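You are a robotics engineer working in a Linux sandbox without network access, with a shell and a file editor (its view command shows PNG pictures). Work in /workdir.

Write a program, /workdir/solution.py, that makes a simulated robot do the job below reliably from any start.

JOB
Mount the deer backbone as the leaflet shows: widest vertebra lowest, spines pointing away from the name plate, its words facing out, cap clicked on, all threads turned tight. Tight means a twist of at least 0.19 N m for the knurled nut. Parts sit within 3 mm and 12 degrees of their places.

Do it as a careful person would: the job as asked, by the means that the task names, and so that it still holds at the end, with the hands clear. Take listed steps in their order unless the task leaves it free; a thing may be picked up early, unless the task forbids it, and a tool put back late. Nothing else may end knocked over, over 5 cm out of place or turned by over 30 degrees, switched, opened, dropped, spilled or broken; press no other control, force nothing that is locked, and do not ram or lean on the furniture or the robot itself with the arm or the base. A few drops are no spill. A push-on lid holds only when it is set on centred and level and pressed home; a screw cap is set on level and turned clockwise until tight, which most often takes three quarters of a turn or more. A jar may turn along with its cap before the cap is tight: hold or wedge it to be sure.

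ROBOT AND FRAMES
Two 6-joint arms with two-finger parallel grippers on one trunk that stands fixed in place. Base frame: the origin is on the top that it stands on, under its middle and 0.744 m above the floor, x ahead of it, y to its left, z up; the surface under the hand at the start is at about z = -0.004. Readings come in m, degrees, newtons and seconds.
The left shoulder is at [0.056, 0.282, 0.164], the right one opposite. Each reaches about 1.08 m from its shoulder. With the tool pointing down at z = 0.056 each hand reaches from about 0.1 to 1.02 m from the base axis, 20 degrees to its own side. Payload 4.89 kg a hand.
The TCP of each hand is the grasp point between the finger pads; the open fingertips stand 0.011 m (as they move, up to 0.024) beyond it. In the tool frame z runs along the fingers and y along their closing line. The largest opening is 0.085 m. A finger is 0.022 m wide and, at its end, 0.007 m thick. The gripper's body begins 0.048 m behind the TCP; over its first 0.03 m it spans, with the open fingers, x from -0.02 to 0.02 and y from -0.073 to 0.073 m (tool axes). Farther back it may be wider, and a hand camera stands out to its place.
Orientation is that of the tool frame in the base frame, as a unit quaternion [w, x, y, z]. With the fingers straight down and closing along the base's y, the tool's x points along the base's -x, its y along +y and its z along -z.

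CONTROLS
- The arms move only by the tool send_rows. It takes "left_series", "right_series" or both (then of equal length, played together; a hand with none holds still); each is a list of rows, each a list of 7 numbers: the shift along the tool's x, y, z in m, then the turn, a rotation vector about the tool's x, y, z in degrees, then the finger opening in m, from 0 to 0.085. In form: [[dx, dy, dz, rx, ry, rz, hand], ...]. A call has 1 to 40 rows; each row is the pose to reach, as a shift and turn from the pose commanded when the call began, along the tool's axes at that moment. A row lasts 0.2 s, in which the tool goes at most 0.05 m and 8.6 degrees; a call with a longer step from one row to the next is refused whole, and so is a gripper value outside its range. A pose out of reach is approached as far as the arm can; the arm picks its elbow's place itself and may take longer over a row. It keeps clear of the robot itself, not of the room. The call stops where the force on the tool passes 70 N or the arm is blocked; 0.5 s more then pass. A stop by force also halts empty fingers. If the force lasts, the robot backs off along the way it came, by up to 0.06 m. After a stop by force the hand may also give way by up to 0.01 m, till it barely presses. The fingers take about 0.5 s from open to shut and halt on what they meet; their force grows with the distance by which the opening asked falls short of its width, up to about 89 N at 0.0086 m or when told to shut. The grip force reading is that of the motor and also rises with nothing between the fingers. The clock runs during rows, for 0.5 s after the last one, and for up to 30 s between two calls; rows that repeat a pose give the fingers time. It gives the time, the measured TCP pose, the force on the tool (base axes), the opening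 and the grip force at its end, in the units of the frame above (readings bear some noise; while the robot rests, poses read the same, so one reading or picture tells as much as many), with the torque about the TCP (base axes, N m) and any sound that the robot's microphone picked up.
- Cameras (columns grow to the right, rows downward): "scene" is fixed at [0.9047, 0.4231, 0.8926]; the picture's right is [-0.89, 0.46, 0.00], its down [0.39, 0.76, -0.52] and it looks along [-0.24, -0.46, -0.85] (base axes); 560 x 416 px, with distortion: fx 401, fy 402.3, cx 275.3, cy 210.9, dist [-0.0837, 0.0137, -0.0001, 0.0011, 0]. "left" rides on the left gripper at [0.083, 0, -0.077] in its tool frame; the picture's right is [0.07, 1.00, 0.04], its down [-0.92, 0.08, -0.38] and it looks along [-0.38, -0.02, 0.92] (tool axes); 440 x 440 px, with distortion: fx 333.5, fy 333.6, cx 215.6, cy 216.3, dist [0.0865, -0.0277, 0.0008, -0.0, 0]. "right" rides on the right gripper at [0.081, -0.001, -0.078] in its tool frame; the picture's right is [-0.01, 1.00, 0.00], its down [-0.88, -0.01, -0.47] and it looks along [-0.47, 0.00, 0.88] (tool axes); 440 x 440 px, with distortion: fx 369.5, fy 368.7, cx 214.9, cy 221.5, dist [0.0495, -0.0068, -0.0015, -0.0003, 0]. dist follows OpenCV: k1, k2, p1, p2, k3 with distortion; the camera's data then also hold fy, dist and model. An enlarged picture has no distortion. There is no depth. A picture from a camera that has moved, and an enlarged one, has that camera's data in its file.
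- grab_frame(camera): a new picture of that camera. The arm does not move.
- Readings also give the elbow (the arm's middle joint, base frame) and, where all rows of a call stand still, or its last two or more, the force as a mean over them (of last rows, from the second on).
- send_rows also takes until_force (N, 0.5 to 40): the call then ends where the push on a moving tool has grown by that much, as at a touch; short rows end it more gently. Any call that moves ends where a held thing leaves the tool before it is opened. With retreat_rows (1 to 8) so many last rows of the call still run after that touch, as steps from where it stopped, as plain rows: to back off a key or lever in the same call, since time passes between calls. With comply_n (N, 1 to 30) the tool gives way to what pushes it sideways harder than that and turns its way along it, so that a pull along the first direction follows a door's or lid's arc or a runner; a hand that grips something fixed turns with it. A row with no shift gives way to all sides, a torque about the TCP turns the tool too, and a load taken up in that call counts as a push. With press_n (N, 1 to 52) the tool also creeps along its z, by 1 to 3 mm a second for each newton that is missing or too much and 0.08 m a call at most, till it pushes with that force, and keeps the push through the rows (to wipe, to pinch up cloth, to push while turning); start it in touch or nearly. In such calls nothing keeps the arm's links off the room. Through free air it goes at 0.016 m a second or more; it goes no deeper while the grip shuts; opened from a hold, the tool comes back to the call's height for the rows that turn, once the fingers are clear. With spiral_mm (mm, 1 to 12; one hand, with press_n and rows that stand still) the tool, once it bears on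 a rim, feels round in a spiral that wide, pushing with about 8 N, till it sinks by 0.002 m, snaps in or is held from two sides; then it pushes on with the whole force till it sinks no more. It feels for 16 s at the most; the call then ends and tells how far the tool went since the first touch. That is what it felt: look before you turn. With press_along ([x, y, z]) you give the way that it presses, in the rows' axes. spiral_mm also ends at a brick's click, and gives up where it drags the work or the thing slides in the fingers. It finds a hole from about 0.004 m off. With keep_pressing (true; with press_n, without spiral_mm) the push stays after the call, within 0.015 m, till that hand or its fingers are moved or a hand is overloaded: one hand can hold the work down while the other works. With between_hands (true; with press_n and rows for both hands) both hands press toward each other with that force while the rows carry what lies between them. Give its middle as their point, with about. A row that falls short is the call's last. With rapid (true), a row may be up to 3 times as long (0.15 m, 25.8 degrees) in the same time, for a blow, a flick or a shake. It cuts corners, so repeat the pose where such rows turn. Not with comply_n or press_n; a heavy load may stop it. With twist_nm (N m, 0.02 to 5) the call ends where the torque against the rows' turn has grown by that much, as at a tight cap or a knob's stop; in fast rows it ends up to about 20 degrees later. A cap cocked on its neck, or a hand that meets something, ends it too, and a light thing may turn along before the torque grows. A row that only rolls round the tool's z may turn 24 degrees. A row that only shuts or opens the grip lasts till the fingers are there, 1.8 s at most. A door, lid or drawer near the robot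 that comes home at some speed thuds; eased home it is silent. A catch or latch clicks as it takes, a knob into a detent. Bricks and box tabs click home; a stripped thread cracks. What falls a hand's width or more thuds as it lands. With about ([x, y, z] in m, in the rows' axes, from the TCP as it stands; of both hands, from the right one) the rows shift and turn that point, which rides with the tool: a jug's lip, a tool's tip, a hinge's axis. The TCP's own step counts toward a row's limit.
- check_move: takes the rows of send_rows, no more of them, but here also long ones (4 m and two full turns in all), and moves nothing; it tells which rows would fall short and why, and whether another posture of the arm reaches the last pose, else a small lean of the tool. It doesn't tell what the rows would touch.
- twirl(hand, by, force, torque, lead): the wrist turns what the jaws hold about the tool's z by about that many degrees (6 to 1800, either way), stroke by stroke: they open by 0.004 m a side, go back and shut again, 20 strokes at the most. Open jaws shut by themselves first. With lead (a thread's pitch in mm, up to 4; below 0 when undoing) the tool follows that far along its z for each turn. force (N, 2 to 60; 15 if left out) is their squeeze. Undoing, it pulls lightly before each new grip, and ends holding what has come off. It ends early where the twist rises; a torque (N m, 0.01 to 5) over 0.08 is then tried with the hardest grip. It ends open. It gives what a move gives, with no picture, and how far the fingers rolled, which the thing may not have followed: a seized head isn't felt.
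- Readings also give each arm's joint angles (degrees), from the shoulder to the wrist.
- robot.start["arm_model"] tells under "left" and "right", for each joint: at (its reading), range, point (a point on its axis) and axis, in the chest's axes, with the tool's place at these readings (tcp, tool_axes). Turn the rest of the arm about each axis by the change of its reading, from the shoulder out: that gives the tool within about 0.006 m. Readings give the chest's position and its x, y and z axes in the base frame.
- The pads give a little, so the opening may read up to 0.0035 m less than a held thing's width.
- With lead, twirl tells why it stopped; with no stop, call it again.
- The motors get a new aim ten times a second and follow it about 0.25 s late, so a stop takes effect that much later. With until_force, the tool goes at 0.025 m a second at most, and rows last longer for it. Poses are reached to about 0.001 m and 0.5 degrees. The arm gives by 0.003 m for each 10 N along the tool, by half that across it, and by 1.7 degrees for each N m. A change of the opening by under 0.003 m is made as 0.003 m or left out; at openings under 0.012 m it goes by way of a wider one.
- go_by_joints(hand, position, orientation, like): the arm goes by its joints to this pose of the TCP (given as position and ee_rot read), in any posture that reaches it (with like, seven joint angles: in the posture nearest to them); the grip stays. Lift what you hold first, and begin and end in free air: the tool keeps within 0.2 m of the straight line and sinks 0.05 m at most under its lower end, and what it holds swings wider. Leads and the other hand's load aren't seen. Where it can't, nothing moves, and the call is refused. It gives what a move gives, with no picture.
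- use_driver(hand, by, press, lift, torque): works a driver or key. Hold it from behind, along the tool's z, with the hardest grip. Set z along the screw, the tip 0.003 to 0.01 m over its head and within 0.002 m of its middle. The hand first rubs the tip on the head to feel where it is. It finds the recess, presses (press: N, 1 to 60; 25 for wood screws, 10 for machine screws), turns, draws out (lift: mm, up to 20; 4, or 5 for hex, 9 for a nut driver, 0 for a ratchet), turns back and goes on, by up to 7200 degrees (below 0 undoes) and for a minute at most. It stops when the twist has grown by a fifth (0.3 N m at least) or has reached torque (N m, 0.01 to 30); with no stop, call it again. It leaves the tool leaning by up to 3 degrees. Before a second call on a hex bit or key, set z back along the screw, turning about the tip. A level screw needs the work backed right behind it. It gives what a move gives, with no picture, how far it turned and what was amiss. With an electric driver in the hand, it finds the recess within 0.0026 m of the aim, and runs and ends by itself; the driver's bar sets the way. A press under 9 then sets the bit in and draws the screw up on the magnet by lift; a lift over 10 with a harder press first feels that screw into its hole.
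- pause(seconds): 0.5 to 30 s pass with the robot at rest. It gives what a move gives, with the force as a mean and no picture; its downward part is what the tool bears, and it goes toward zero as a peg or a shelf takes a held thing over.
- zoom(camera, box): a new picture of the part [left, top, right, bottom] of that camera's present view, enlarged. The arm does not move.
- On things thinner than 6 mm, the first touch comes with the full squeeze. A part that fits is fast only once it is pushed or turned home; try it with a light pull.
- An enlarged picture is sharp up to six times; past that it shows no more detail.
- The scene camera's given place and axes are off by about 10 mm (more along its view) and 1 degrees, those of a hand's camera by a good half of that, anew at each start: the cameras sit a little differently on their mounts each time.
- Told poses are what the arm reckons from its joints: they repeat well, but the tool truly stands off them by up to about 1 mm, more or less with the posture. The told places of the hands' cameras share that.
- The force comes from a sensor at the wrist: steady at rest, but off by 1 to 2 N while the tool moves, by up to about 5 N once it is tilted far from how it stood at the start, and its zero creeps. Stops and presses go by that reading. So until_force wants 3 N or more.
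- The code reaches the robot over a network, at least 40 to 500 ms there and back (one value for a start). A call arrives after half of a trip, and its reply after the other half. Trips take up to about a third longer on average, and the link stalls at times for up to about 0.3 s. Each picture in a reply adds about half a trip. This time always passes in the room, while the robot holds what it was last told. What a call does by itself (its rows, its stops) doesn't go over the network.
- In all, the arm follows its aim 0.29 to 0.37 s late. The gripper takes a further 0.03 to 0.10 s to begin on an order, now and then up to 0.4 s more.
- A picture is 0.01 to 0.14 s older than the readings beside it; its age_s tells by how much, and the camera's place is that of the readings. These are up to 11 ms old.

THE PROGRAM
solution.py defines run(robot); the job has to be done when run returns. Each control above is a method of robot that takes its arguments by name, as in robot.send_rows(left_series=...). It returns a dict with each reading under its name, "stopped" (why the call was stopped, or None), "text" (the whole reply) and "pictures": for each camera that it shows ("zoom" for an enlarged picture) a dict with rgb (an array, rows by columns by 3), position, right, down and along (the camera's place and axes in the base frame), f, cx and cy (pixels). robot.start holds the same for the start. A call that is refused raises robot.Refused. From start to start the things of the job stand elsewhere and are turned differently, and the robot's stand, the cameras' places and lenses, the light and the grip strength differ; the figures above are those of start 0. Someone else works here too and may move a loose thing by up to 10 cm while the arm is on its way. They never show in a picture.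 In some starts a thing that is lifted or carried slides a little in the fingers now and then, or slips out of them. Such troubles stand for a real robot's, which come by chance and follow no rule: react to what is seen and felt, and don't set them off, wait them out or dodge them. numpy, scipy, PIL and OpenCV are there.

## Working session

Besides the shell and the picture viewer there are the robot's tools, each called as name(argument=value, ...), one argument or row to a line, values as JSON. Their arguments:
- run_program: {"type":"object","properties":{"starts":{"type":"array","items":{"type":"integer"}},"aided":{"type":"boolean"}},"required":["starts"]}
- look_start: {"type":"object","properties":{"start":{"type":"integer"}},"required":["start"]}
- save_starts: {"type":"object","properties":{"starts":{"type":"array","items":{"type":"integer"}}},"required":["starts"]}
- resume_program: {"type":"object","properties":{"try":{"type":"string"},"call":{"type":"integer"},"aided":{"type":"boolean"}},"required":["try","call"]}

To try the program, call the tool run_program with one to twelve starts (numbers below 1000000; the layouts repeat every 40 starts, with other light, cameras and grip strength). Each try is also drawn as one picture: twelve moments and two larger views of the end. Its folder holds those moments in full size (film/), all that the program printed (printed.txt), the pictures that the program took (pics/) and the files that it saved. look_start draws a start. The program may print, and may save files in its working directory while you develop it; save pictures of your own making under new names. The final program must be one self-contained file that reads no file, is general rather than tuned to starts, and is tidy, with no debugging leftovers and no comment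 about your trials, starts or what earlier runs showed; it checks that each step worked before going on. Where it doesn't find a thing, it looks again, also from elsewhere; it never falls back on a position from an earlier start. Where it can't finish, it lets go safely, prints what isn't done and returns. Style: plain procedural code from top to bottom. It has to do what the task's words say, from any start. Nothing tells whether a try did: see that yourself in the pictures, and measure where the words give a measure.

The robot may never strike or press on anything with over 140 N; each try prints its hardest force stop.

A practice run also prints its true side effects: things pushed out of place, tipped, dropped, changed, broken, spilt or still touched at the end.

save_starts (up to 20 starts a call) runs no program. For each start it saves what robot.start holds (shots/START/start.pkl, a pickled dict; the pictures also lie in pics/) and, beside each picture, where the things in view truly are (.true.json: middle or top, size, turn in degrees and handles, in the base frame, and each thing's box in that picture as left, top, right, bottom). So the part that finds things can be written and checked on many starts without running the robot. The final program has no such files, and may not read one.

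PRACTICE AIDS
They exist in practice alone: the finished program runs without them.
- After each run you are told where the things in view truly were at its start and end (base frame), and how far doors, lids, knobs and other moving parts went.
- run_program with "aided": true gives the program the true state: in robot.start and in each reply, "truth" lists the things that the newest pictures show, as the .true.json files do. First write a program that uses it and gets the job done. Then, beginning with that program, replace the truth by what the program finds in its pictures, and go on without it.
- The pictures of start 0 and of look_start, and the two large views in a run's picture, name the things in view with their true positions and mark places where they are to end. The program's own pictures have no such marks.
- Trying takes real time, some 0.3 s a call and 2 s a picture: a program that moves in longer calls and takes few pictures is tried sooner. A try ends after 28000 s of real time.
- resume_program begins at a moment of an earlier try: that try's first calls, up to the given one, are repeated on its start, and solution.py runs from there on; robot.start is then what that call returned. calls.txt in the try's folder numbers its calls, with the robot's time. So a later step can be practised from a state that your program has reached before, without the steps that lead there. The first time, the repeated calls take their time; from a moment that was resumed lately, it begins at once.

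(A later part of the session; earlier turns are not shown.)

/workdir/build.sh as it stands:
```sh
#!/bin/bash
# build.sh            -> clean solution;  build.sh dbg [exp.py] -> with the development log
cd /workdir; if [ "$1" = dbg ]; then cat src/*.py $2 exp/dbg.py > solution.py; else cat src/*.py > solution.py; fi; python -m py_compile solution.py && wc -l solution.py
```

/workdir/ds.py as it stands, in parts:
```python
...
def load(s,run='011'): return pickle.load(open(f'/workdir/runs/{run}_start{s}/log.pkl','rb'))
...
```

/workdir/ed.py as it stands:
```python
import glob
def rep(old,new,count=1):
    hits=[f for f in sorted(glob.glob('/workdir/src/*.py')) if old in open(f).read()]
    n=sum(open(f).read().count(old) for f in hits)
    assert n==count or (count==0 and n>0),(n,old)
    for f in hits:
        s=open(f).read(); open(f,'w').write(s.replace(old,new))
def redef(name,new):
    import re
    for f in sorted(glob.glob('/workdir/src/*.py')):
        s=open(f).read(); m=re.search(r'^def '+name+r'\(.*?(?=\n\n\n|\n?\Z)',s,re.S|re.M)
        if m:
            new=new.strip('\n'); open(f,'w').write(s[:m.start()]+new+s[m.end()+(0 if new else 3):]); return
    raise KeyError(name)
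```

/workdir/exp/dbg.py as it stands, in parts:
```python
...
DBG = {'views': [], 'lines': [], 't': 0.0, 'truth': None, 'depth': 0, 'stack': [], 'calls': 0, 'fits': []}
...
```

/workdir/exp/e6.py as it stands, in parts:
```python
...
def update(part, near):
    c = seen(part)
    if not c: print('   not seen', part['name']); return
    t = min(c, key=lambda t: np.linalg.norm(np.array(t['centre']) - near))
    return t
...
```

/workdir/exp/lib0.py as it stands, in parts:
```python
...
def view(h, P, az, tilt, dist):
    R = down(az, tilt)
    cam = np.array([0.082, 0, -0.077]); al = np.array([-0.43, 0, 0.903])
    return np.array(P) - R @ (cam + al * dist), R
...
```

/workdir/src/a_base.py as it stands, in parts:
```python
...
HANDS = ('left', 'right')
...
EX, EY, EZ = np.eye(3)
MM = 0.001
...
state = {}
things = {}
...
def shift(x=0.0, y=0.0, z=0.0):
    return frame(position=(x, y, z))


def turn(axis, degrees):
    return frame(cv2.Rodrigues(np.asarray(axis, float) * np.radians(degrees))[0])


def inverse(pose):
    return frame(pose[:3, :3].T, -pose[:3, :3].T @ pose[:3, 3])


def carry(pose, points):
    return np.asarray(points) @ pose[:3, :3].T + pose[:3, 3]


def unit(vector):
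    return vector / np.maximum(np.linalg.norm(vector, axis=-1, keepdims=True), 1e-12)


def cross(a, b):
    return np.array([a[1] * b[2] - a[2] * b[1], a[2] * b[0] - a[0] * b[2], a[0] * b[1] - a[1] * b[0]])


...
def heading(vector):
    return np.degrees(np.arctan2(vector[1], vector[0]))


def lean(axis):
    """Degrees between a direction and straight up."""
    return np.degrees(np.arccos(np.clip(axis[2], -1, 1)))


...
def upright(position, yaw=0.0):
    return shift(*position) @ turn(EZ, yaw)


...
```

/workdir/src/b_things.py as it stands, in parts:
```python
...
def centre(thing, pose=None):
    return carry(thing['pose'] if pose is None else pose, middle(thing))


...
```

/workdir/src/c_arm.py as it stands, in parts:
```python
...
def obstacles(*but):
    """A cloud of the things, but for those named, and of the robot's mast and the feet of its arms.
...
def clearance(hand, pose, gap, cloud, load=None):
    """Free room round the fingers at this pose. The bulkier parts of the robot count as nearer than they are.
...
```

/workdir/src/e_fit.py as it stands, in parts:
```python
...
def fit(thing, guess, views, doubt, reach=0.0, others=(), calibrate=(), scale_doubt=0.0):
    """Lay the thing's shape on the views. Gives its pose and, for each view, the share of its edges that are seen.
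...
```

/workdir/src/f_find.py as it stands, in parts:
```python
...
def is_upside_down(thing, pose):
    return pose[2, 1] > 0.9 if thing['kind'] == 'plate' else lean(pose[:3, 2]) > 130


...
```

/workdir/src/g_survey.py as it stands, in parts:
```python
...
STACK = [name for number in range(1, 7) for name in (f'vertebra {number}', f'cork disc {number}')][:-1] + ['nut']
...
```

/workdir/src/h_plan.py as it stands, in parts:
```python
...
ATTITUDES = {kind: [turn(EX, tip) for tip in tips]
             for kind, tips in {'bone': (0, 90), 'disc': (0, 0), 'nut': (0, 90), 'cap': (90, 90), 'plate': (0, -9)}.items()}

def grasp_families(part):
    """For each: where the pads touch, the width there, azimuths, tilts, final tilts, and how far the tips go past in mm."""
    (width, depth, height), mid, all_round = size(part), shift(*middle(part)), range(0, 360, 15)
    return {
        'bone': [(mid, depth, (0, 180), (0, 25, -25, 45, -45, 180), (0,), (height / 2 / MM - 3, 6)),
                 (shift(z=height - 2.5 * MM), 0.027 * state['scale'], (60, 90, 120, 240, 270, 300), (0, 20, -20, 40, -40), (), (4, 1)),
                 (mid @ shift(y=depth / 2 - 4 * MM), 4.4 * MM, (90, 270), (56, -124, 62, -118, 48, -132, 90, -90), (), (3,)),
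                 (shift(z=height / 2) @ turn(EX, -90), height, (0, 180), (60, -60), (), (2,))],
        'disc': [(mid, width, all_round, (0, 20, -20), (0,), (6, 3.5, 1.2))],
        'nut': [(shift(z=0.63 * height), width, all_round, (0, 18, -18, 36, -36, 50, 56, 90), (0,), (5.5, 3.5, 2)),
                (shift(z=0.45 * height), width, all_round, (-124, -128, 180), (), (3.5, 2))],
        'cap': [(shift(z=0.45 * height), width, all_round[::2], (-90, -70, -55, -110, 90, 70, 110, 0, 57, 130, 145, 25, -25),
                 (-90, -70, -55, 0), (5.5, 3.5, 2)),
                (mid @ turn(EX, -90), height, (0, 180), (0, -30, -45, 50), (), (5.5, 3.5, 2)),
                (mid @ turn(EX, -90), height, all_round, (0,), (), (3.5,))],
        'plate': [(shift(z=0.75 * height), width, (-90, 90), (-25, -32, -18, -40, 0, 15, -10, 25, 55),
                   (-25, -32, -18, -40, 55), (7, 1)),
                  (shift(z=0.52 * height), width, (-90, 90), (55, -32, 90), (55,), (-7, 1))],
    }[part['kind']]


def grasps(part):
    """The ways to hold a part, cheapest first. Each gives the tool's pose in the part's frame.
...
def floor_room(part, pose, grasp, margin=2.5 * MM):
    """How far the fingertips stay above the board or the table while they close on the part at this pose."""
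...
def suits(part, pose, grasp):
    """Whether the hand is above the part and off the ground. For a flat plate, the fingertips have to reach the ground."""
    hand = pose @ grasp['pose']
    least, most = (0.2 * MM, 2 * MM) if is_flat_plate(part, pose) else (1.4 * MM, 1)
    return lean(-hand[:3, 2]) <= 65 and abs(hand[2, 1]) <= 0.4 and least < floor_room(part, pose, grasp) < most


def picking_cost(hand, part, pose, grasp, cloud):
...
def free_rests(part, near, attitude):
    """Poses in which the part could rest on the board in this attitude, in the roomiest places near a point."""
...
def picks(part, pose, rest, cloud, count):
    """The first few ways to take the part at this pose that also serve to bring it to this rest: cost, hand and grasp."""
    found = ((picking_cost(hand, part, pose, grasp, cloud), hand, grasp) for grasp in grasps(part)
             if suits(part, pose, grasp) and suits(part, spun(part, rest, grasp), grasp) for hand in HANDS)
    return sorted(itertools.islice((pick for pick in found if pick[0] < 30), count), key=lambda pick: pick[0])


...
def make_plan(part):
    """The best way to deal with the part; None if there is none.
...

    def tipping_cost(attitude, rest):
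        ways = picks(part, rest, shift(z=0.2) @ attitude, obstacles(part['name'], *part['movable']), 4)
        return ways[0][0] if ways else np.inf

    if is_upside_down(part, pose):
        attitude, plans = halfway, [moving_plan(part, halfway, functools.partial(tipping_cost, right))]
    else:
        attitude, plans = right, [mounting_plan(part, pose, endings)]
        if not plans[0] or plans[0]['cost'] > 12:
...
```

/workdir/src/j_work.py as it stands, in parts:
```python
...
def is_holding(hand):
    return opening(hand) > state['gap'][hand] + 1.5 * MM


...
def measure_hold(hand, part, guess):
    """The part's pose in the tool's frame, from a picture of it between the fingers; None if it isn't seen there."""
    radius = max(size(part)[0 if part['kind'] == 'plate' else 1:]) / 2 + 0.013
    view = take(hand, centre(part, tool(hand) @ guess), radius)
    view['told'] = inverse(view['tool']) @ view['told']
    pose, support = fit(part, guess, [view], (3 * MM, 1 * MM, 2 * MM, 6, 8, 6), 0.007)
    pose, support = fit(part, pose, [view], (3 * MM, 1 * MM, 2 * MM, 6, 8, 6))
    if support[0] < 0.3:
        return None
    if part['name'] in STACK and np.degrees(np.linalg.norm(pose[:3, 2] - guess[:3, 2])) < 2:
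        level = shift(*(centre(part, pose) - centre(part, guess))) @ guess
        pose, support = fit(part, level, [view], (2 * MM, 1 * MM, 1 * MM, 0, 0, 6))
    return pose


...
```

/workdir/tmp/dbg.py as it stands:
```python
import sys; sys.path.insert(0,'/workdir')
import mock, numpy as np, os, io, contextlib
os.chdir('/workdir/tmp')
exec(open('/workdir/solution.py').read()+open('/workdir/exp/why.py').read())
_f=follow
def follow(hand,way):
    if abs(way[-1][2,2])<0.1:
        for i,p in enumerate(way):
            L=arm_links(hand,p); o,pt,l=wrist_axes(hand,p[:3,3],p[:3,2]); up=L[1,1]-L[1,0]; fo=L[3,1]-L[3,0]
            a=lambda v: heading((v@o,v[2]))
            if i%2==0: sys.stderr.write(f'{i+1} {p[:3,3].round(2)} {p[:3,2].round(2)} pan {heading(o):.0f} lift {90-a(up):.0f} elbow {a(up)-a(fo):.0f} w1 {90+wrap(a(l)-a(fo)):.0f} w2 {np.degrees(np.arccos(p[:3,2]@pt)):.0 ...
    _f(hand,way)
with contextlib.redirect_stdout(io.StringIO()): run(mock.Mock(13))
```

```bash
cd /workdir && grep -n "def clearance" -A28 src/c_arm.py; cat > tmp/t9.py <<'P'
import pickle,sys,glob
exec(''.join(open(f).read() for f in sorted(glob.glob('src/*.py'))))
T,S=pickle.load(open('tmp/plate547.pkl','rb')); things.update(T); state.update(S)
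p=things['name plate']; right,half=ATTITUDES['plate']
cloud=obstacles(p['name'],*p['movable'])
for sc in (0.94,0.96,0.98,1.0,1.018):
    state['scale']=sc; p.pop('grasps',None)
    for nm,att,goal in (('down',turn(EX,90),half),('up',turn(EX,-90),right)):
        flats=free_rests(p,centre(p),att)[0]; goals=free_rests(p,centre(p),goal)[0]
        print(sc,nm,is_upside_down(p,flats[0]))
        for g in grasps(p):
            if g['gap']-g['width']>0.01 and suits(p,flats[0],g) and suits(p,shift(z=0.2)@goal,g):
                print('   ',round(g['cost'],2),(g['pose'][:3,3]*1000).round(1),round(lean(g['pose'][:3,2])),round(heading(g['pose'][:3,0])),round(floor_room(p,flats[0],g)*1000,2),
                  *[''.join('x' if picking_cost(h,p,r,g,cloud)<30 else '.' for r in R) for R in (flats,goals) for h in HANDS],
                  round(1000*max(clearance('left',r@g['pose'],g['gap'],cloud) for r in goals),1))
P
OMP_NUM_THREADS=1 python tmp/t9.py
```

```text
121:def clearance(hand, pose, gap, cloud, load=None):
122-    """Free room round the fingers at this pose. The bulkier parts of the robot count as nearer than they are.
123-
124-    The upper arm counts only where it all but touches a thing, since the leaflet may stand right before a shoulder.
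125-    """
126-    links = arm_links(hand, pose)
127-    if links is None:
128-        return -1.0
129-    points, radii = cloud[:, :3], cloud[:, 3]
130-    high = points[:, 2] + radii > min(0.08, links[2:, :, 2].min() - 0.09)
131-    rooms = link_distance(points[high], links) - LINK_RADII[:, None]
132-    rooms[2] = np.minimum(rooms[2], elbow_distance(points[high], links))
133-    rooms -= radii[high] + 0.008
134-    graze = rooms[:2, (radii[high] == 0) | (points[high, 2] > 0.3)].min(initial=1)
135-    boxes = hand_boxes(gap)
136-    margins = np.array([0, 0, 0.002, 0.004] * 2 + [0.004] * 3)
137-    corners = carry(pose, box_corners(boxes[margins > 0]))
138-    room = min(rooms[2:].min(initial=1), graze if graze < 0 else 1,
139-               (link_distance(corners, links[:4]) - LINK_RADII[:4, None]).min() - 0.01,
140-               corners[:, 2].min() - state['board_z'] - 0.005,
141-               (links[3:, :, 2] - LINK_RADII[3:, None]).min() - state['board_z'] - 0.02)
142-    if load is not None:
143-        boxes, margins = np.concatenate([boxes, [load]]), np.r_[margins, 0]
144-    local = carry(inverse(pose), points)
145-    near = (np.abs(local - [0.025, 0, -0.04]) - radii[:, None]).max(1) < 0.13
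146-    return min(room, (box_distance(local[near], boxes) - margins[:, None] - radii[near]).min(initial=1))
147-
148-
149-# ---------------------------------------------------------------- moving
0.94 down True
    6.0 [ 0.  22.  30.7] 125 -90 0.82 x..xxxx....x xxxx.xx...xx ............ ............ 0.6
    8.05 [-0.  20.1 34.4] 148 90 1.71 ...xxx...... xxxxxx...... x....xx..xxx x...xxxxx... 2.3
0.94 up False
    6.0 [ -0.  -22.   30.7] 125 90 0.82 x....xx..xxx x...xxxxxx.x .xxxxxxx.... xxxxxx.....x 19.7
    8.05 [  0.  -20.1  34.4] 148 -90 1.71 .........xxx ......xxxxxx x..xxxxx...x xxxx.xx..xxx 26.0
0.96 down True
    6.0 [ 0.  21.8 30.9] 125 -90 0.85 x..xxxx....x xxxx.xx...xx ............ ............ 0.8
    8.05 [-0.  20.  34.5] 148 90 1.74 ...xxx...... xxxxxx...... x....xx..xxx x...xxxxx... 2.5
0.96 up False
    6.0 [ -0.  -21.8  30.9] 125 90 0.85 x....xx..xxx x...xxxxxx.x .xxxxxxx.... xxxxxx.....x 19.9
    8.05 [  0.  -20.   34.5] 148 -90 1.74 .........xxx ......xxxxxx x..xxxxx...x xxxx.xx..xxx 26.1
0.98 down True
    6.0 [ 0.  21.6 31.1] 125 -90 0.88 x..xxxx....x xxxx.xx...xx ............ ............ 1.0
    8.05 [-0.  19.9 34.6] 148 90 1.77 ...xxx...... xxxxxx...... x....xx..xxx x...xxxxx... 2.6
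0.98 up False
    6.0 [ -0.  -21.6  31.1] 125 90 0.88 x....xx..xxx x...xxxxxx.x .xxxxxxx.... xxxxxx.....x 20.0
    8.05 [  0.  -19.9  34.6] 148 -90 1.77 .........xxx ......xxxxxx x..xxxxx...x xxxx.xx..xxx 26.2
1.0 down True
    6.0 [ 0.  21.3 31.3] 125 -90 0.9 x..xxxx....x xxxx.xx...xx ............ ............ 1.2
    8.05 [-0.  19.7 34.7] 148 90 1.8 ...xxx...... xxxxxx...... x....xx..xxx x...xxxxx... 2.8
1.0 up False
    6.0 [ -0.  -21.3  31.3] 125 90 0.9 x....xx..xxx x...xxxxxx.x .xxxxxxx.... xxxxxx.....x 20.2
    8.05 [  0.  -19.7  34.7] 148 -90 1.8 .........xxx ......xxxxxx x..xxxxx...x xxxx.xx..xxx 26.3
1.018 down True
    6.0 [ 0.  21.2 31.4] 125 -90 0.93 x..xxxx....x xxxx.xx...xx ............ ............ 1.4
    8.05 [-0.  19.6 34.8] 148 90 1.82 ...xxx...... xxxxxx...... x....xx..xxx x...xxxxx... 2.9
1.018 up False
    6.0 [ -0.  -21.2  31.4] 125 90 0.93 x....xx..xxx x...xxxxxx.x .xxxxxxx.... xxxxxx.....x 20.4
    8.05 [  0.  -19.6  34.8] 148 -90 1.82 .........xxx ......xxxxxx x..xxxxx...x xxxx.xx..xxx 26.4
```

```bash
cd /workdir && cat > tmp/e1.py <<'P'
from ed import *
rep("'plate': (0, -9)}", "'plate': (0, -8)}")
rep('''        ways = picks(part, rest, shift(z=0.2) @ attitude, obstacles(part['name'], *part['movable']), 4)
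        return ways[0][0] if ways else np.inf
''','''        cloud, goals = obstacles(part['name'], *part['movable']), sum(free_rests(part, centre(part, rest), attitude)[:3], [])
        return next((cost for cost, hand, grasp in picks(part, rest, shift(z=0.2) @ attitude, cloud, 4)
                     if part['kind'] != 'plate' or any(picking_cost(hand, part, goal, grasp, cloud) < 30 for goal in goals)), np.inf)
''')
rep('''    if part['name'] in STACK and np.degrees(np.linalg.norm(pose[:3, 2] - guess[:3, 2])) < 2:
        level = shift(*(centre(part, pose) - centre(part, guess))) @ guess
        pose, support = fit(part, level, [view], (2 * MM, 1 * MM, 1 * MM, 0, 0, 6))
    return pose
''','''    offset, sight = centre(part, pose) - centre(part, guess), unit(centre(part, guess) - view['told'][:3, 3])
    if part['kind'] == 'cap' and is_holding(hand) and abs(offset @ sight) > 2 * MM > 1.5 * np.linalg.norm(cross(offset, sight)):
        return guess  # the pads hide the cap's sides, which tell its distance from the camera
    if part['name'] in STACK and np.degrees(np.linalg.norm(pose[:3, 2] - guess[:3, 2])) < 2:
        pose, support = fit(part, shift(*offset) @ guess, [view], (2 * MM, 1 * MM, 1 * MM, 0, 0, 6))
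    return pose
''')
P
PYTHONPATH=. python tmp/e1.py && OMP_NUM_THREADS=1 python tmp/t9.py | head -3; cat > tmp/t10.py <<'P'
import pickle,sys,glob,time
exec(''.join(open(f).read() for f in sorted(glob.glob('src/*.py'))))
L=pickle.load(open('runs/052_start547/log.pkl','rb'))
state.update(L['fixed'])
for n in (174,175,177,188):
    v=L['views'][n]; state['scale']=v['scale']
    t=[t for t in v['truth'] if 'acorn' in t['name']]
    print(n,[ (carry(inverse(v['tool']),t['centre'])*1000).round(1) for t in t],[t['tilt'] for t in t])
    for f in L['fits']:
        if f['views']==[n]: print('    ',(centre(f['thing'],f['guess'])*1000).round(1),(centre(f['thing'],f['pose'])*1000).round(1))
P
OMP_NUM_THREADS=1 python tmp/t10.py
```

```text
0.94 down True
    6.0 [ 0.  22.  30.7] 125 -90 0.82 x..xxxx....x xxxx.xx...xx .........xxx ......xxxxxx 2.7
    8.05 [-0.  20.1 34.4] 148 90 1.71 ...xxx...... xxxxxx...... x....xx..xxx x...xxxxx... 5.0
174 [array([-6.1, -0. , 23. ])] [90]
     [-4.8  0.4 21.8] [-5.1  0.5 22.1]
     [-5.1  0.5 22.1] [-5.1  0.5 22.1]
175 [array([-5.7, -0.3, 22.7])] [1]
     [-5.1  0.  22.1] [-6.  -0.2 23.5]
     [-6.  -0.2 23.5] [-6.3 -0.2 23.9]
177 [array([-6.2, -0. , 23.1])] [3]
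     [-6.3 -0.2 23.9] [-6.5 -0.  23.4]
     [-6.5 -0.  23.4] [-7.2  0.  24.2]
188 [array([-2.4,  0.2, 24.8])] [3]
     [-2.   0.  23.8] [-2.4 -0.4 25.8]
     [-2.4 -0.4 25.8] [-2.5 -0.4 26. ]
```

```bash
cd /workdir && cat > tmp/e1.py <<'P'
from ed import *
rep('''    if part['kind'] == 'cap' and is_holding(hand) and abs(offset @ sight) > 2 * MM > 1.5 * np.linalg.norm(cross(offset, sight)):
        return guess  # the pads hide the cap's sides, which tell its distance from the camera
''','''    only_in_depth = 1.6 * MM < abs(offset @ sight) < 4.5 * MM and np.linalg.norm(cross(offset, sight)) < 1.2 * MM
    if part['kind'] == 'cap' and is_holding(hand) and only_in_depth:
        return guess  # the cap's sides, which tell its distance from the camera, are hard to see against the pads
''')
rep('''    def tipping_cost(attitude, rest):
        cloud, goals = obstacles(part['name'], *part['movable']), sum(free_rests(part, centre(part, rest), attitude)[:3], [])
        return next((cost for cost, hand, grasp in picks(part, rest, shift(z=0.2) @ attitude, cloud, 4)
                     if part['kind'] != 'plate' or any(picking_cost(hand, part, goal, grasp, cloud) < 30 for goal in goals)), np.inf)
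''','''    def tipping_cost(attitude, rest):
        cloud = obstacles(part['name'], *part['movable'])
        ways = picks(part, rest, shift(z=0.2) @ attitude, cloud, 4)
        if ways and part['kind'] == 'plate':
            goals = sum(free_rests(part, centre(part, rest), attitude)[:3], [])
            ways = [way for way in ways if any(picking_cost(way[1], part, goal, way[2], cloud) < 30 for goal in goals)]
        return ways[0][0] if ways else np.inf
''')
P
PYTHONPATH=. python tmp/e1.py; diff -r src old/src21; cat > tmp/t11.py <<'P'
# planner loop for a dropped plate; the leaflet counts as fixed
import pickle,sys,glob,time
exec(''.join(open(f).read() for f in sorted(glob.glob(sys.argv[1]+'/*.py'))))
rng=np.random.default_rng(1)
for run in sys.argv[2:]:
    L=pickle.load(open(f'runs/{run}/log.pkl','rb'))
    v=[v for v in L['views'] if v['things']['cap'].get('clicked') and v['things']['stand']['pose'] is not None][0]
    things.clear(); things.update(v['things']); state.update(L['fixed']); state.update({k:v[k] for k in ('scale','correction','board_z','stand_z')}); del L
    state.update(load=dict.fromkeys(HANDS),gap=dict.fromkeys(HANDS,0.085))
    p=things['name plate']; p['movable']=[]; out=[]; t0=time.time()
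    spots=free_rests(p,centre(things['stand']),turn(EX,90))
    for k in range(6):
        p['pose']=spots[rng.integers(len(spots))][2*k]; s=''
        for step in range(8):
            plan=make_plan(p)
            if plan is None: s+='!'; break
            if 'rest' not in plan: s+='M'; break
            r=plan['rest']; s+=plan['hand'][0]+str(round(lean(r[:3,2])))+','
            if 5<lean(r[:3,2])<12: r=upright(r[:3,3]*[1,1,0]+[0,0,state['board_z']+0.0015],heading(r[:3,0]))@turn(EX,-90)
            p['pose']=r
        out.append(s)
    print(run,out,round(time.time()-t0),flush=True)
P
(OMP_NUM_THREADS=1 timeout 200 python tmp/t11.py src 052_start547 045_start152 > tmp/a.txt 2>&1 &  OMP_NUM_THREADS=1 timeout 200 python tmp/t11.py src 044_start113 049_start57 > tmp/b.txt 2>&1; wait); cat tmp/a.txt tmp/b.txt
```

```text
diff -r src/h_plan.py old/src21/h_plan.py
5c5
<              for kind, tips in {'bone': (0, 90), 'disc': (0, 0), 'nut': (0, 90), 'cap': (90, 90), 'plate': (0, -8)}.items()}
---
>              for kind, tips in {'bone': (0, 90), 'disc': (0, 0), 'nut': (0, 90), 'cap': (90, 90), 'plate': (0, -9)}.items()}
204,208c204
<         cloud = obstacles(part['name'], *part['movable'])
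<         ways = picks(part, rest, shift(z=0.2) @ attitude, cloud, 4)
<         if ways and part['kind'] == 'plate':
<             goals = sum(free_rests(part, centre(part, rest), attitude)[:3], [])
<             ways = [way for way in ways if any(picking_cost(way[1], part, goal, way[2], cloud) < 30 for goal in goals)]
---
>         ways = picks(part, rest, shift(z=0.2) @ attitude, obstacles(part['name'], *part['movable']), 4)
diff -r src/j_work.py old/src21/j_work.py
52,55d51
<     offset, sight = centre(part, pose) - centre(part, guess), unit(centre(part, guess) - view['told'][:3, 3])
<     only_in_depth = 1.6 * MM < abs(offset @ sight) < 4.5 * MM and np.linalg.norm(cross(offset, sight)) < 1.2 * MM
<     if part['kind'] == 'cap' and is_holding(hand) and only_in_depth:
<         return guess  # the cap's sides, which tell its distance from the camera, are hard to see against the pads
57c53,54
<         pose, support = fit(part, shift(*offset) @ guess, [view], (2 * MM, 1 * MM, 1 * MM, 0, 0, 6))
---
>         level = shift(*(centre(part, pose) - centre(part, guess))) @ guess
>         pose, support = fit(part, level, [view], (2 * MM, 1 * MM, 1 * MM, 0, 0, 6))
052_start547 ['l8,M', '!', 'l8,M', 'l8,M', 'l90,l8,M', 'l90,l8,M'] 30
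045_start152 ['l8,l0,M', '!', 'l8,l0,M', 'r8,l0,M', 'r8,l0,M', 'r90,r8,r0,M'] 54
044_start113 ['l90,l8,l0,M', '!', 'l8,l0,M', 'l8,l0,M', 'l90,l8,l0,M', 'l90,l8,l0,M'] 90
049_start57 ['r8,r0,M', 'r90,r8,r0,M', 'l8,l0,M', 'r8,r0,M', 'r8,r0,M', 'r90,r8,r0,M'] 63
```

```bash
cd /workdir && cat > tmp/e1.py <<'P'
from ed import *
rep("(55, -32, 90), (55,)", "(55, -32, 90, -90), (55,)")
P
PYTHONPATH=. python tmp/e1.py; sed -i 's/for k in range(6):/for k in (1,2,3,7,8,9):/; s/\[2\*k\]/[k]/' tmp/t11.py
(OMP_NUM_THREADS=1 timeout 200 python tmp/t11.py src 052_start547 045_start152 > tmp/a.txt 2>&1 &  OMP_NUM_THREADS=1 timeout 200 python tmp/t11.py src 044_start113 > tmp/b.txt 2>&1; wait); cat tmp/a.txt tmp/b.txt; python res.py 052_547 857
```

```text
052_start547 ['l90,l8,M', 'l90,l8,M', 'l90,l8,M', 'l8,M', 'l90,l8,M', 'l90,l8,M'] 44
045_start152 ['l8,l0,M', 'l90,l8,l0,M', 'l8,l0,M', 'r8,l0,M', 'r8,l0,M', 'r8,r0,M'] 64
044_start113 ['l90,l8,l0,M', '!', 'l8,l0,M', 'r8,r0,M', 'l90,l8,l0,M', 'l90,l8,l0,M'] 91
2625 solution.py
['cap'] lost []
```

resume_program(
  try="052_start547",
  call=857,
)

```text
start 547: the program ran to its end; ended at 1607 s after 85 calls; force stops 0; side effects: none; picture: runs/053_start547/film.png
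truly, at the start (base frame, m): slate specimen stand middle [0.267, 0.037, 0.135], turned 145.0 degrees; loin vertebra middle [0.616, -0.26, 0.022], turned 25.0 degrees; cork disc middle [0.343, 0.171, 0.018], turned -13.0 degrees; loin vertebra middle [0.525, 0.034, 0.021], turned 61.0 degrees; cork disc middle [0.29, 0.215, 0.018], turned 140.0 degrees; loin vertebra middle [0.573, -0.147, 0.021], turned 13.0 degrees; cork disc middle [0.248, 0.26, 0.018], turned 131.0 degrees; loin vertebra middle [0.733, -0.16, 0.02], turned -38.0 degrees; cork disc middle [0.294, 0.12, 0.018], turned -64.0 degrees; loin vertebra middle [0.423, -0.215, 0.02], turned -4.0 degrees; cork disc middle [0.246, 0.165, 0.018], turned -37.0 degrees; loin vertebra middle [0.335, -0.174, 0.019], turned 138.0 degrees; name plate middle [0.413, 0.102, 0.024], turned -43.0 degrees; knurled nut middle [0.431, -0.102, 0.014], turned -35.0 degrees; acorn cap middle [0.144, 0.122, 0.014], turned -12.0 degrees; backbone project board middle [0.43, -0.064, 0.007], turned 137.0 degrees
truly, at the end (base frame, m): slate specimen stand middle [0.269, 0.036, 0.135], turned 145.0 degrees; loin vertebra middle [0.26, 0.024, 0.054], turned 144.0 degrees; cork disc middle [0.269, 0.036, 0.141], turned -49.0 degrees; loin vertebra middle [0.261, 0.024, 0.089], turned 145.0 degrees; cork disc middle [0.269, 0.036, 0.174], turned 96.0 degrees; loin vertebra middle [0.26, 0.024, 0.124], turned 143.0 degrees; cork disc middle [0.269, 0.036, 0.206], turned 116.0 degrees; loin vertebra middle [0.26, 0.023, 0.157], turned 144.0 degrees; loin vertebra middle [0.259, 0.023, 0.19], turned 144.0 degrees; loin vertebra middle [0.259, 0.023, 0.221], turned 144.0 degrees; name plate middle [0.294, 0.071, 0.046], turned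 145.0 degrees; knurled nut middle [0.269, 0.036, 0.241], turned 18.0 degrees; acorn cap middle [0.269, 0.036, 0.264], turned 2.0 degrees; backbone leaflet middle [0.16, -0.249, 0.131], turned 132.0 degrees; backbone project board middle [0.43, -0.064, 0.007], turned 137.0 degrees
The backbone is mounted.
t 1607.4 calls 84 views 16 cpu 30
```

```bash
cd /workdir && ./build.sh && cp -r src old/src22 && python -m pyflakes solution.py 2>/dev/null; grep -c "DBG\|pickle" solution.py; grep "= make_plan\|TROUBLE" runs/053_start547/log.txt | cut -c1-200
```

```text
2486 solution.py
0
    0.0 c0       = make_plan {cost=10.9948 hand=left grasp={pose=<0.0 21.1 31.4 y-90.0 l125.0> width=0.0595 gap=0.0725 cost=6.0000 final=False} rest=<454.9 -36.1 8.9 y-30.0 l8.0>} cpu 4.3
 1460.5 c3       = make_plan {cost=10.9945 hand=left grasp={pose=<0.0 21.1 31.4 y-90.0 l125.0> width=0.0595 gap=0.0725 cost=6.0000 final=False} rest=<454.9 -36.1 8.9 y-30.0 l8.0>} cpu 4.5
 1501.1 c22      = make_plan {cost=0.4259 hand=left grasp={pose=<0.0 -5.0 34.7 y-90.0 l155.0> width=0.0595 gap=0.0725 cost=0.0000 final=True} spin=0} cpu 0.0
 1505.5 c25      = make_plan {cost=6.2481 hand=left grasp={pose=<-0.0 -21.1 31.4 y90.0 l125.0> width=0.0595 gap=0.0725 cost=6.0000 final=True} spin=0} cpu 0.1
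```

run_program(
  starts=[747,763,806,850,918],
)

```text
start 747: the program ran to its end; ended at 1201 s after 681 calls; force stops 0; side effects: none; picture: runs/054_start747/film.png
truly, at the start (base frame, m): slate specimen stand middle [0.267, 0.037, 0.135], turned 145.0 degrees; loin vertebra middle [0.616, -0.26, 0.022], turned 25.0 degrees; cork disc middle [0.343, 0.171, 0.018], turned -13.0 degrees; loin vertebra middle [0.525, 0.034, 0.021], turned 61.0 degrees; cork disc middle [0.29, 0.215, 0.018], turned 140.0 degrees; loin vertebra middle [0.573, -0.147, 0.021], turned 13.0 degrees; cork disc middle [0.248, 0.26, 0.018], turned 132.0 degrees; loin vertebra middle [0.733, -0.16, 0.02], turned -38.0 degrees; cork disc middle [0.294, 0.12, 0.018], turned -64.0 degrees; loin vertebra middle [0.423, -0.215, 0.02], turned -4.0 degrees; cork disc middle [0.246, 0.165, 0.018], turned -37.0 degrees; loin vertebra middle [0.335, -0.174, 0.019], turned 138.0 degrees; name plate middle [0.413, 0.102, 0.024], turned -43.0 degrees; knurled nut middle [0.431, -0.102, 0.014], turned -35.0 degrees; acorn cap middle [0.144, 0.122, 0.014], turned -12.0 degrees; backbone project board middle [0.43, -0.064, 0.007], turned 137.0 degrees
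truly, at the end (base frame, m): slate specimen stand middle [0.268, 0.038, 0.135], turned 145.0 degrees; loin vertebra middle [0.26, 0.026, 0.054], turned 145.0 degrees; loin vertebra middle [0.26, 0.025, 0.089], turned 147.0 degrees; cork disc middle [0.268, 0.037, 0.174], turned 103.0 degrees; loin vertebra middle [0.259, 0.026, 0.124], turned 143.0 degrees; cork disc middle [0.268, 0.038, 0.206], turned 117.0 degrees; loin vertebra middle [0.259, 0.025, 0.157], turned 145.0 degrees; loin vertebra middle [0.258, 0.024, 0.19], turned 144.0 degrees; cork disc middle [0.269, 0.037, 0.107], turned -66.0 degrees; loin vertebra middle [0.258, 0.024, 0.221], turned 145.0 degrees; name plate middle [0.293, 0.073, 0.046], turned 144.0 degrees; knurled nut middle [0.268, 0.038, 0.241], turned 29.0 degrees; acorn cap middle [0.268, 0.038, 0.264], turned -89.0 degrees; backbone leaflet middle [0.167, -0.249, 0.131], turned 132.0 degrees; backbone project board middle [0.43, -0.064, 0.007], turned 137.0 degrees
The backbone is mounted.

start 763: the program ran to its end; ended at 1268 s after 760 calls; force stops 0; side effects: none; picture: runs/054_start763/film.png
truly, at the start (base frame, m): slate specimen stand middle [0.529, -0.02, 0.128], turned -36.0 degrees; loin vertebra middle [0.493, -0.312, 0.018], turned 99.0 degrees; cork disc middle [0.609, 0.2, 0.014], turned 89.0 degrees; loin vertebra middle [0.593, -0.22, 0.017], turned 130.0 degrees; cork disc middle [0.611, 0.264, 0.014], turned 100.0 degrees; loin vertebra middle [0.516, -0.199, 0.017], turned -12.0 degrees; cork disc middle [0.61, 0.333, 0.014], turned 69.0 degrees; loin vertebra middle [0.602, -0.336, 0.016], turned -106.0 degrees; cork disc middle [0.539, 0.2, 0.014], turned 88.0 degrees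; loin vertebra middle [0.359, -0.36, 0.016], turned 34.0 degrees; cork disc middle [0.542, 0.267, 0.014], turned -100.0 degrees; loin vertebra middle [0.464, 0.196, 0.015], turned 20.0 degrees; name plate middle [0.592, 0.114, 0.019], turned -104.0 degrees; knurled nut middle [0.653, 0.407, 0.001], turned -97.0 degrees; acorn cap middle [0.458, 0.3, 0.01], turned 28.0 degrees; backbone project board middle [0.497, -0.015, 0.003], turned 89.0 degrees
truly, at the end (base frame, m): slate specimen stand middle [0.529, -0.02, 0.128], turned -36.0 degrees; loin vertebra middle [0.536, -0.008, 0.049], turned -29.0 degrees; cork disc middle [0.529, -0.02, 0.101], turned 64.0 degrees; loin vertebra middle [0.537, -0.009, 0.084], turned -36.0 degrees; cork disc middle [0.528, -0.02, 0.166], turned 82.0 degrees; loin vertebra middle [0.538, -0.009, 0.117], turned -39.0 degrees; cork disc middle [0.528, -0.021, 0.197], turned 31.0 degrees; loin vertebra middle [0.538, -0.008, 0.15], turned -38.0 degrees; cork disc middle [0.529, -0.021, 0.067], turned 66.0 degrees; loin vertebra middle [0.538, -0.008, 0.181], turned -36.0 degrees; cork disc middle [0.529, -0.02, 0.134], turned -128.0 degrees; loin vertebra middle [0.538, -0.007, 0.212], turned -36.0 degrees; name plate middle [0.504, -0.055, 0.041], turned -36.0 degrees; knurled nut middle [0.529, -0.02, 0.231], turned -163.0 degrees; acorn cap middle [0.529, -0.02, 0.254], turned 166.0 degrees; backbone leaflet middle [0.184, -0.064, 0.127], turned 93.0 degrees
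Trouble: the vertebra 3 did not come along
The backbone is mounted.

start 806: the program ran to its end; ended at 1244 s after 707 calls; force stops 0; side effects: none; picture: runs/054_start806/film.png
truly, at the start (base frame, m): slate specimen stand middle [0.398, -0.088, 0.136], turned -73.0 degrees; loin vertebra middle [0.611, -0.303, 0.023], turned -69.0 degrees; cork disc middle [0.343, 0.177, 0.019], turned -66.0 degrees; loin vertebra middle [0.631, -0.127, 0.023], turned 113.0 degrees; cork disc middle [0.302, 0.234, 0.019], turned 130.0 degrees; loin vertebra middle [0.52, -0.163, 0.022], turned 40.0 degrees; cork disc middle [0.265, 0.279, 0.019], turned -41.0 degrees; loin vertebra middle [0.46, -0.304, 0.022], turned 47.0 degrees; cork disc middle [0.289, 0.134, 0.019], turned 107.0 degrees; loin vertebra middle [0.718, -0.261, 0.021], turned 19.0 degrees; cork disc middle [0.246, 0.186, 0.019], turned 147.0 degrees; loin vertebra middle [0.49, 0.077, 0.021], turned -64.0 degrees; name plate middle [0.407, 0.104, 0.025], turned -51.0 degrees; knurled nut middle [0.246, 0.001, 0.016], turned -106.0 degrees; acorn cap middle [0.184, 0.229, 0.016], turned -162.0 degrees; backbone leaflet middle [0.154, -0.24, 0.132], turned 134.0 degrees
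truly, at the end (base frame, m): slate specimen stand middle [0.399, -0.088, 0.136], turned -73.0 degrees; loin vertebra middle [0.412, -0.084, 0.055], turned -73.0 degrees; cork disc middle [0.398, -0.088, 0.108], turned -92.0 degrees; loin vertebra middle [0.413, -0.084, 0.09], turned -74.0 degrees; cork disc middle [0.398, -0.088, 0.174], turned 96.0 degrees; loin vertebra middle [0.413, -0.082, 0.125], turned -69.0 degrees; cork disc middle [0.398, -0.088, 0.206], turned -75.0 degrees; loin vertebra middle [0.413, -0.084, 0.158], turned -73.0 degrees; cork disc middle [0.399, -0.088, 0.073], turned 86.0 degrees; loin vertebra middle [0.414, -0.083, 0.19], turned -73.0 degrees; cork disc middle [0.399, -0.088, 0.142], turned 101.0 degrees; loin vertebra middle [0.415, -0.083, 0.221], turned -74.0 degrees; name plate middle [0.358, -0.1, 0.047], turned -73.0 degrees; knurled nut middle [0.399, -0.088, 0.241], turned 32.0 degrees; acorn cap middle [0.399, -0.088, 0.264], turned 178.0 degrees; backbone leaflet middle [0.152, -0.242, 0.132], turned 133.0 degrees
The backbone is mounted.

start 850: the program ran to its end; ended at 1355 s after 771 calls; force stops 0; side effects: none; picture: runs/054_start850/film.png
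truly, at the start (base frame, m): slate specimen stand middle [0.566, -0.116, 0.128], turned 13.0 degrees; loin vertebra middle [0.607, -0.497, 0.019], turned 12.0 degrees; cork disc middle [0.602, 0.11, 0.015], turned 90.0 degrees; loin vertebra middle [0.676, -0.281, 0.018], turned -157.0 degrees; cork disc middle [0.593, 0.177, 0.015], turned -81.0 degrees; loin vertebra middle [0.514, -0.271, 0.018], turned 109.0 degrees; cork disc middle [0.584, 0.24, 0.015], turned -100.0 degrees; loin vertebra middle [0.414, -0.293, 0.017], turned 19.0 degrees; cork disc middle [0.532, 0.105, 0.015], turned -51.0 degrees; loin vertebra middle [0.665, -0.386, 0.017], turned -71.0 degrees; cork disc middle [0.527, 0.167, 0.015], turned 105.0 degrees; loin vertebra middle [0.672, -0.196, 0.016], turned 175.0 degrees; name plate middle [0.633, 0.02, 0.02], turned -71.0 degrees; knurled nut middle [0.41, -0.002, 0.011], turned -132.0 degrees; acorn cap middle [0.553, 0.193, 0.011], turned 88.0 degrees; backbone project board middle [0.527, -0.119, 0.004], turned 98.0 degrees
truly, at the end (base frame, m): slate specimen stand middle [0.568, -0.117, 0.128], turned 13.0 degrees; loin vertebra middle [0.565, -0.104, 0.05], turned 13.0 degrees; cork disc middle [0.568, -0.117, 0.101], turned 58.0 degrees; loin vertebra middle [0.567, -0.103, 0.084], turned 6.0 degrees; cork disc middle [0.569, -0.117, 0.166], turned -108.0 degrees; loin vertebra middle [0.564, -0.103, 0.117], turned 15.0 degrees; cork disc middle [0.569, -0.117, 0.197], turned -138.0 degrees; loin vertebra middle [0.565, -0.102, 0.15], turned 13.0 degrees; cork disc middle [0.568, -0.117, 0.067], turned -73.0 degrees; loin vertebra middle [0.564, -0.102, 0.181], turned 14.0 degrees; cork disc middle [0.568, -0.118,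 0.134], turned 73.0 degrees; loin vertebra middle [0.565, -0.101, 0.212], turned 12.0 degrees; name plate middle [0.578, -0.157, 0.042], turned 13.0 degrees; knurled nut middle [0.568, -0.117, 0.231], turned 89.0 degrees; acorn cap middle [0.569, -0.117, 0.253], turned -126.0 degrees
Trouble: the vertebra 4 is not where it was
The backbone is mounted.

start 918: the program ran to its end; ended at 1571 s after 738 calls; force stops 0; side effects: none; picture: runs/054_start918/film.png
truly, at the start (base frame, m): slate specimen stand middle [0.358, -0.093, 0.128], turned -46.0 degrees; loin vertebra middle [0.632, -0.411, 0.022], turned 177.0 degrees; cork disc middle [0.407, 0.149, 0.018], turned -51.0 degrees; loin vertebra middle [0.646, -0.168, 0.021], turned 118.0 degrees; cork disc middle [0.371, 0.198, 0.018], turned 122.0 degrees; loin vertebra middle [0.543, -0.204, 0.021], turned 37.0 degrees; cork disc middle [0.336, 0.244, 0.018], turned -64.0 degrees; loin vertebra middle [0.489, -0.307, 0.02], turned 115.0 degrees; cork disc middle [0.353, 0.108, 0.018], turned 133.0 degrees; loin vertebra middle [0.567, -0.089, 0.02], turned 121.0 degrees; cork disc middle [0.322, 0.162, 0.018], turned -70.0 degrees; loin vertebra middle [0.704, -0.343, 0.019], turned -170.0 degrees; name plate middle [0.438, 0.077, 0.023], turned -61.0 degrees; knurled nut middle [0.299, 0.069, 0.014], turned 173.0 degrees; acorn cap middle [0.229, 0.171, 0.015], turned 178.0 degrees; backbone project board middle [0.448, -0.085, 0.008], turned 126.0 degrees
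truly, at the end (base frame, m): slate specimen stand middle [0.399, -0.094, 0.128], turned -106.0 degrees; loin vertebra middle [0.412, -0.098, 0.052], turned -106.0 degrees; cork disc middle [0.4, -0.094, 0.102], turned -138.0 degrees; loin vertebra middle [0.413, -0.098, 0.085], turned -106.0 degrees; cork disc middle [0.399, -0.094, 0.164], turned 35.0 degrees; loin vertebra middle [0.413, -0.098, 0.117], turned -105.0 degrees; cork disc middle [0.399, -0.094, 0.194], turned -152.0 degrees; loin vertebra middle [0.414, -0.099, 0.149], turned -107.0 degrees; cork disc middle [0.4, -0.095, 0.069], turned 48.0 degrees; loin vertebra middle [0.414, -0.098, 0.179], turned -106.0 degrees; cork disc middle [0.399, -0.094, 0.133], turned -147.0 degrees; loin vertebra middle [0.415, -0.099, 0.209], turned -105.0 degrees; name plate middle [0.36, -0.083, 0.044], turned -106.0 degrees; knurled nut middle [0.399, -0.094, 0.227], turned -99.0 degrees; acorn cap middle [0.399, -0.094, 0.249], turned 135.0 degrees; backbone leaflet middle [0.179, -0.215, 0.132], turned 130.0 degrees
The backbone is mounted.
```

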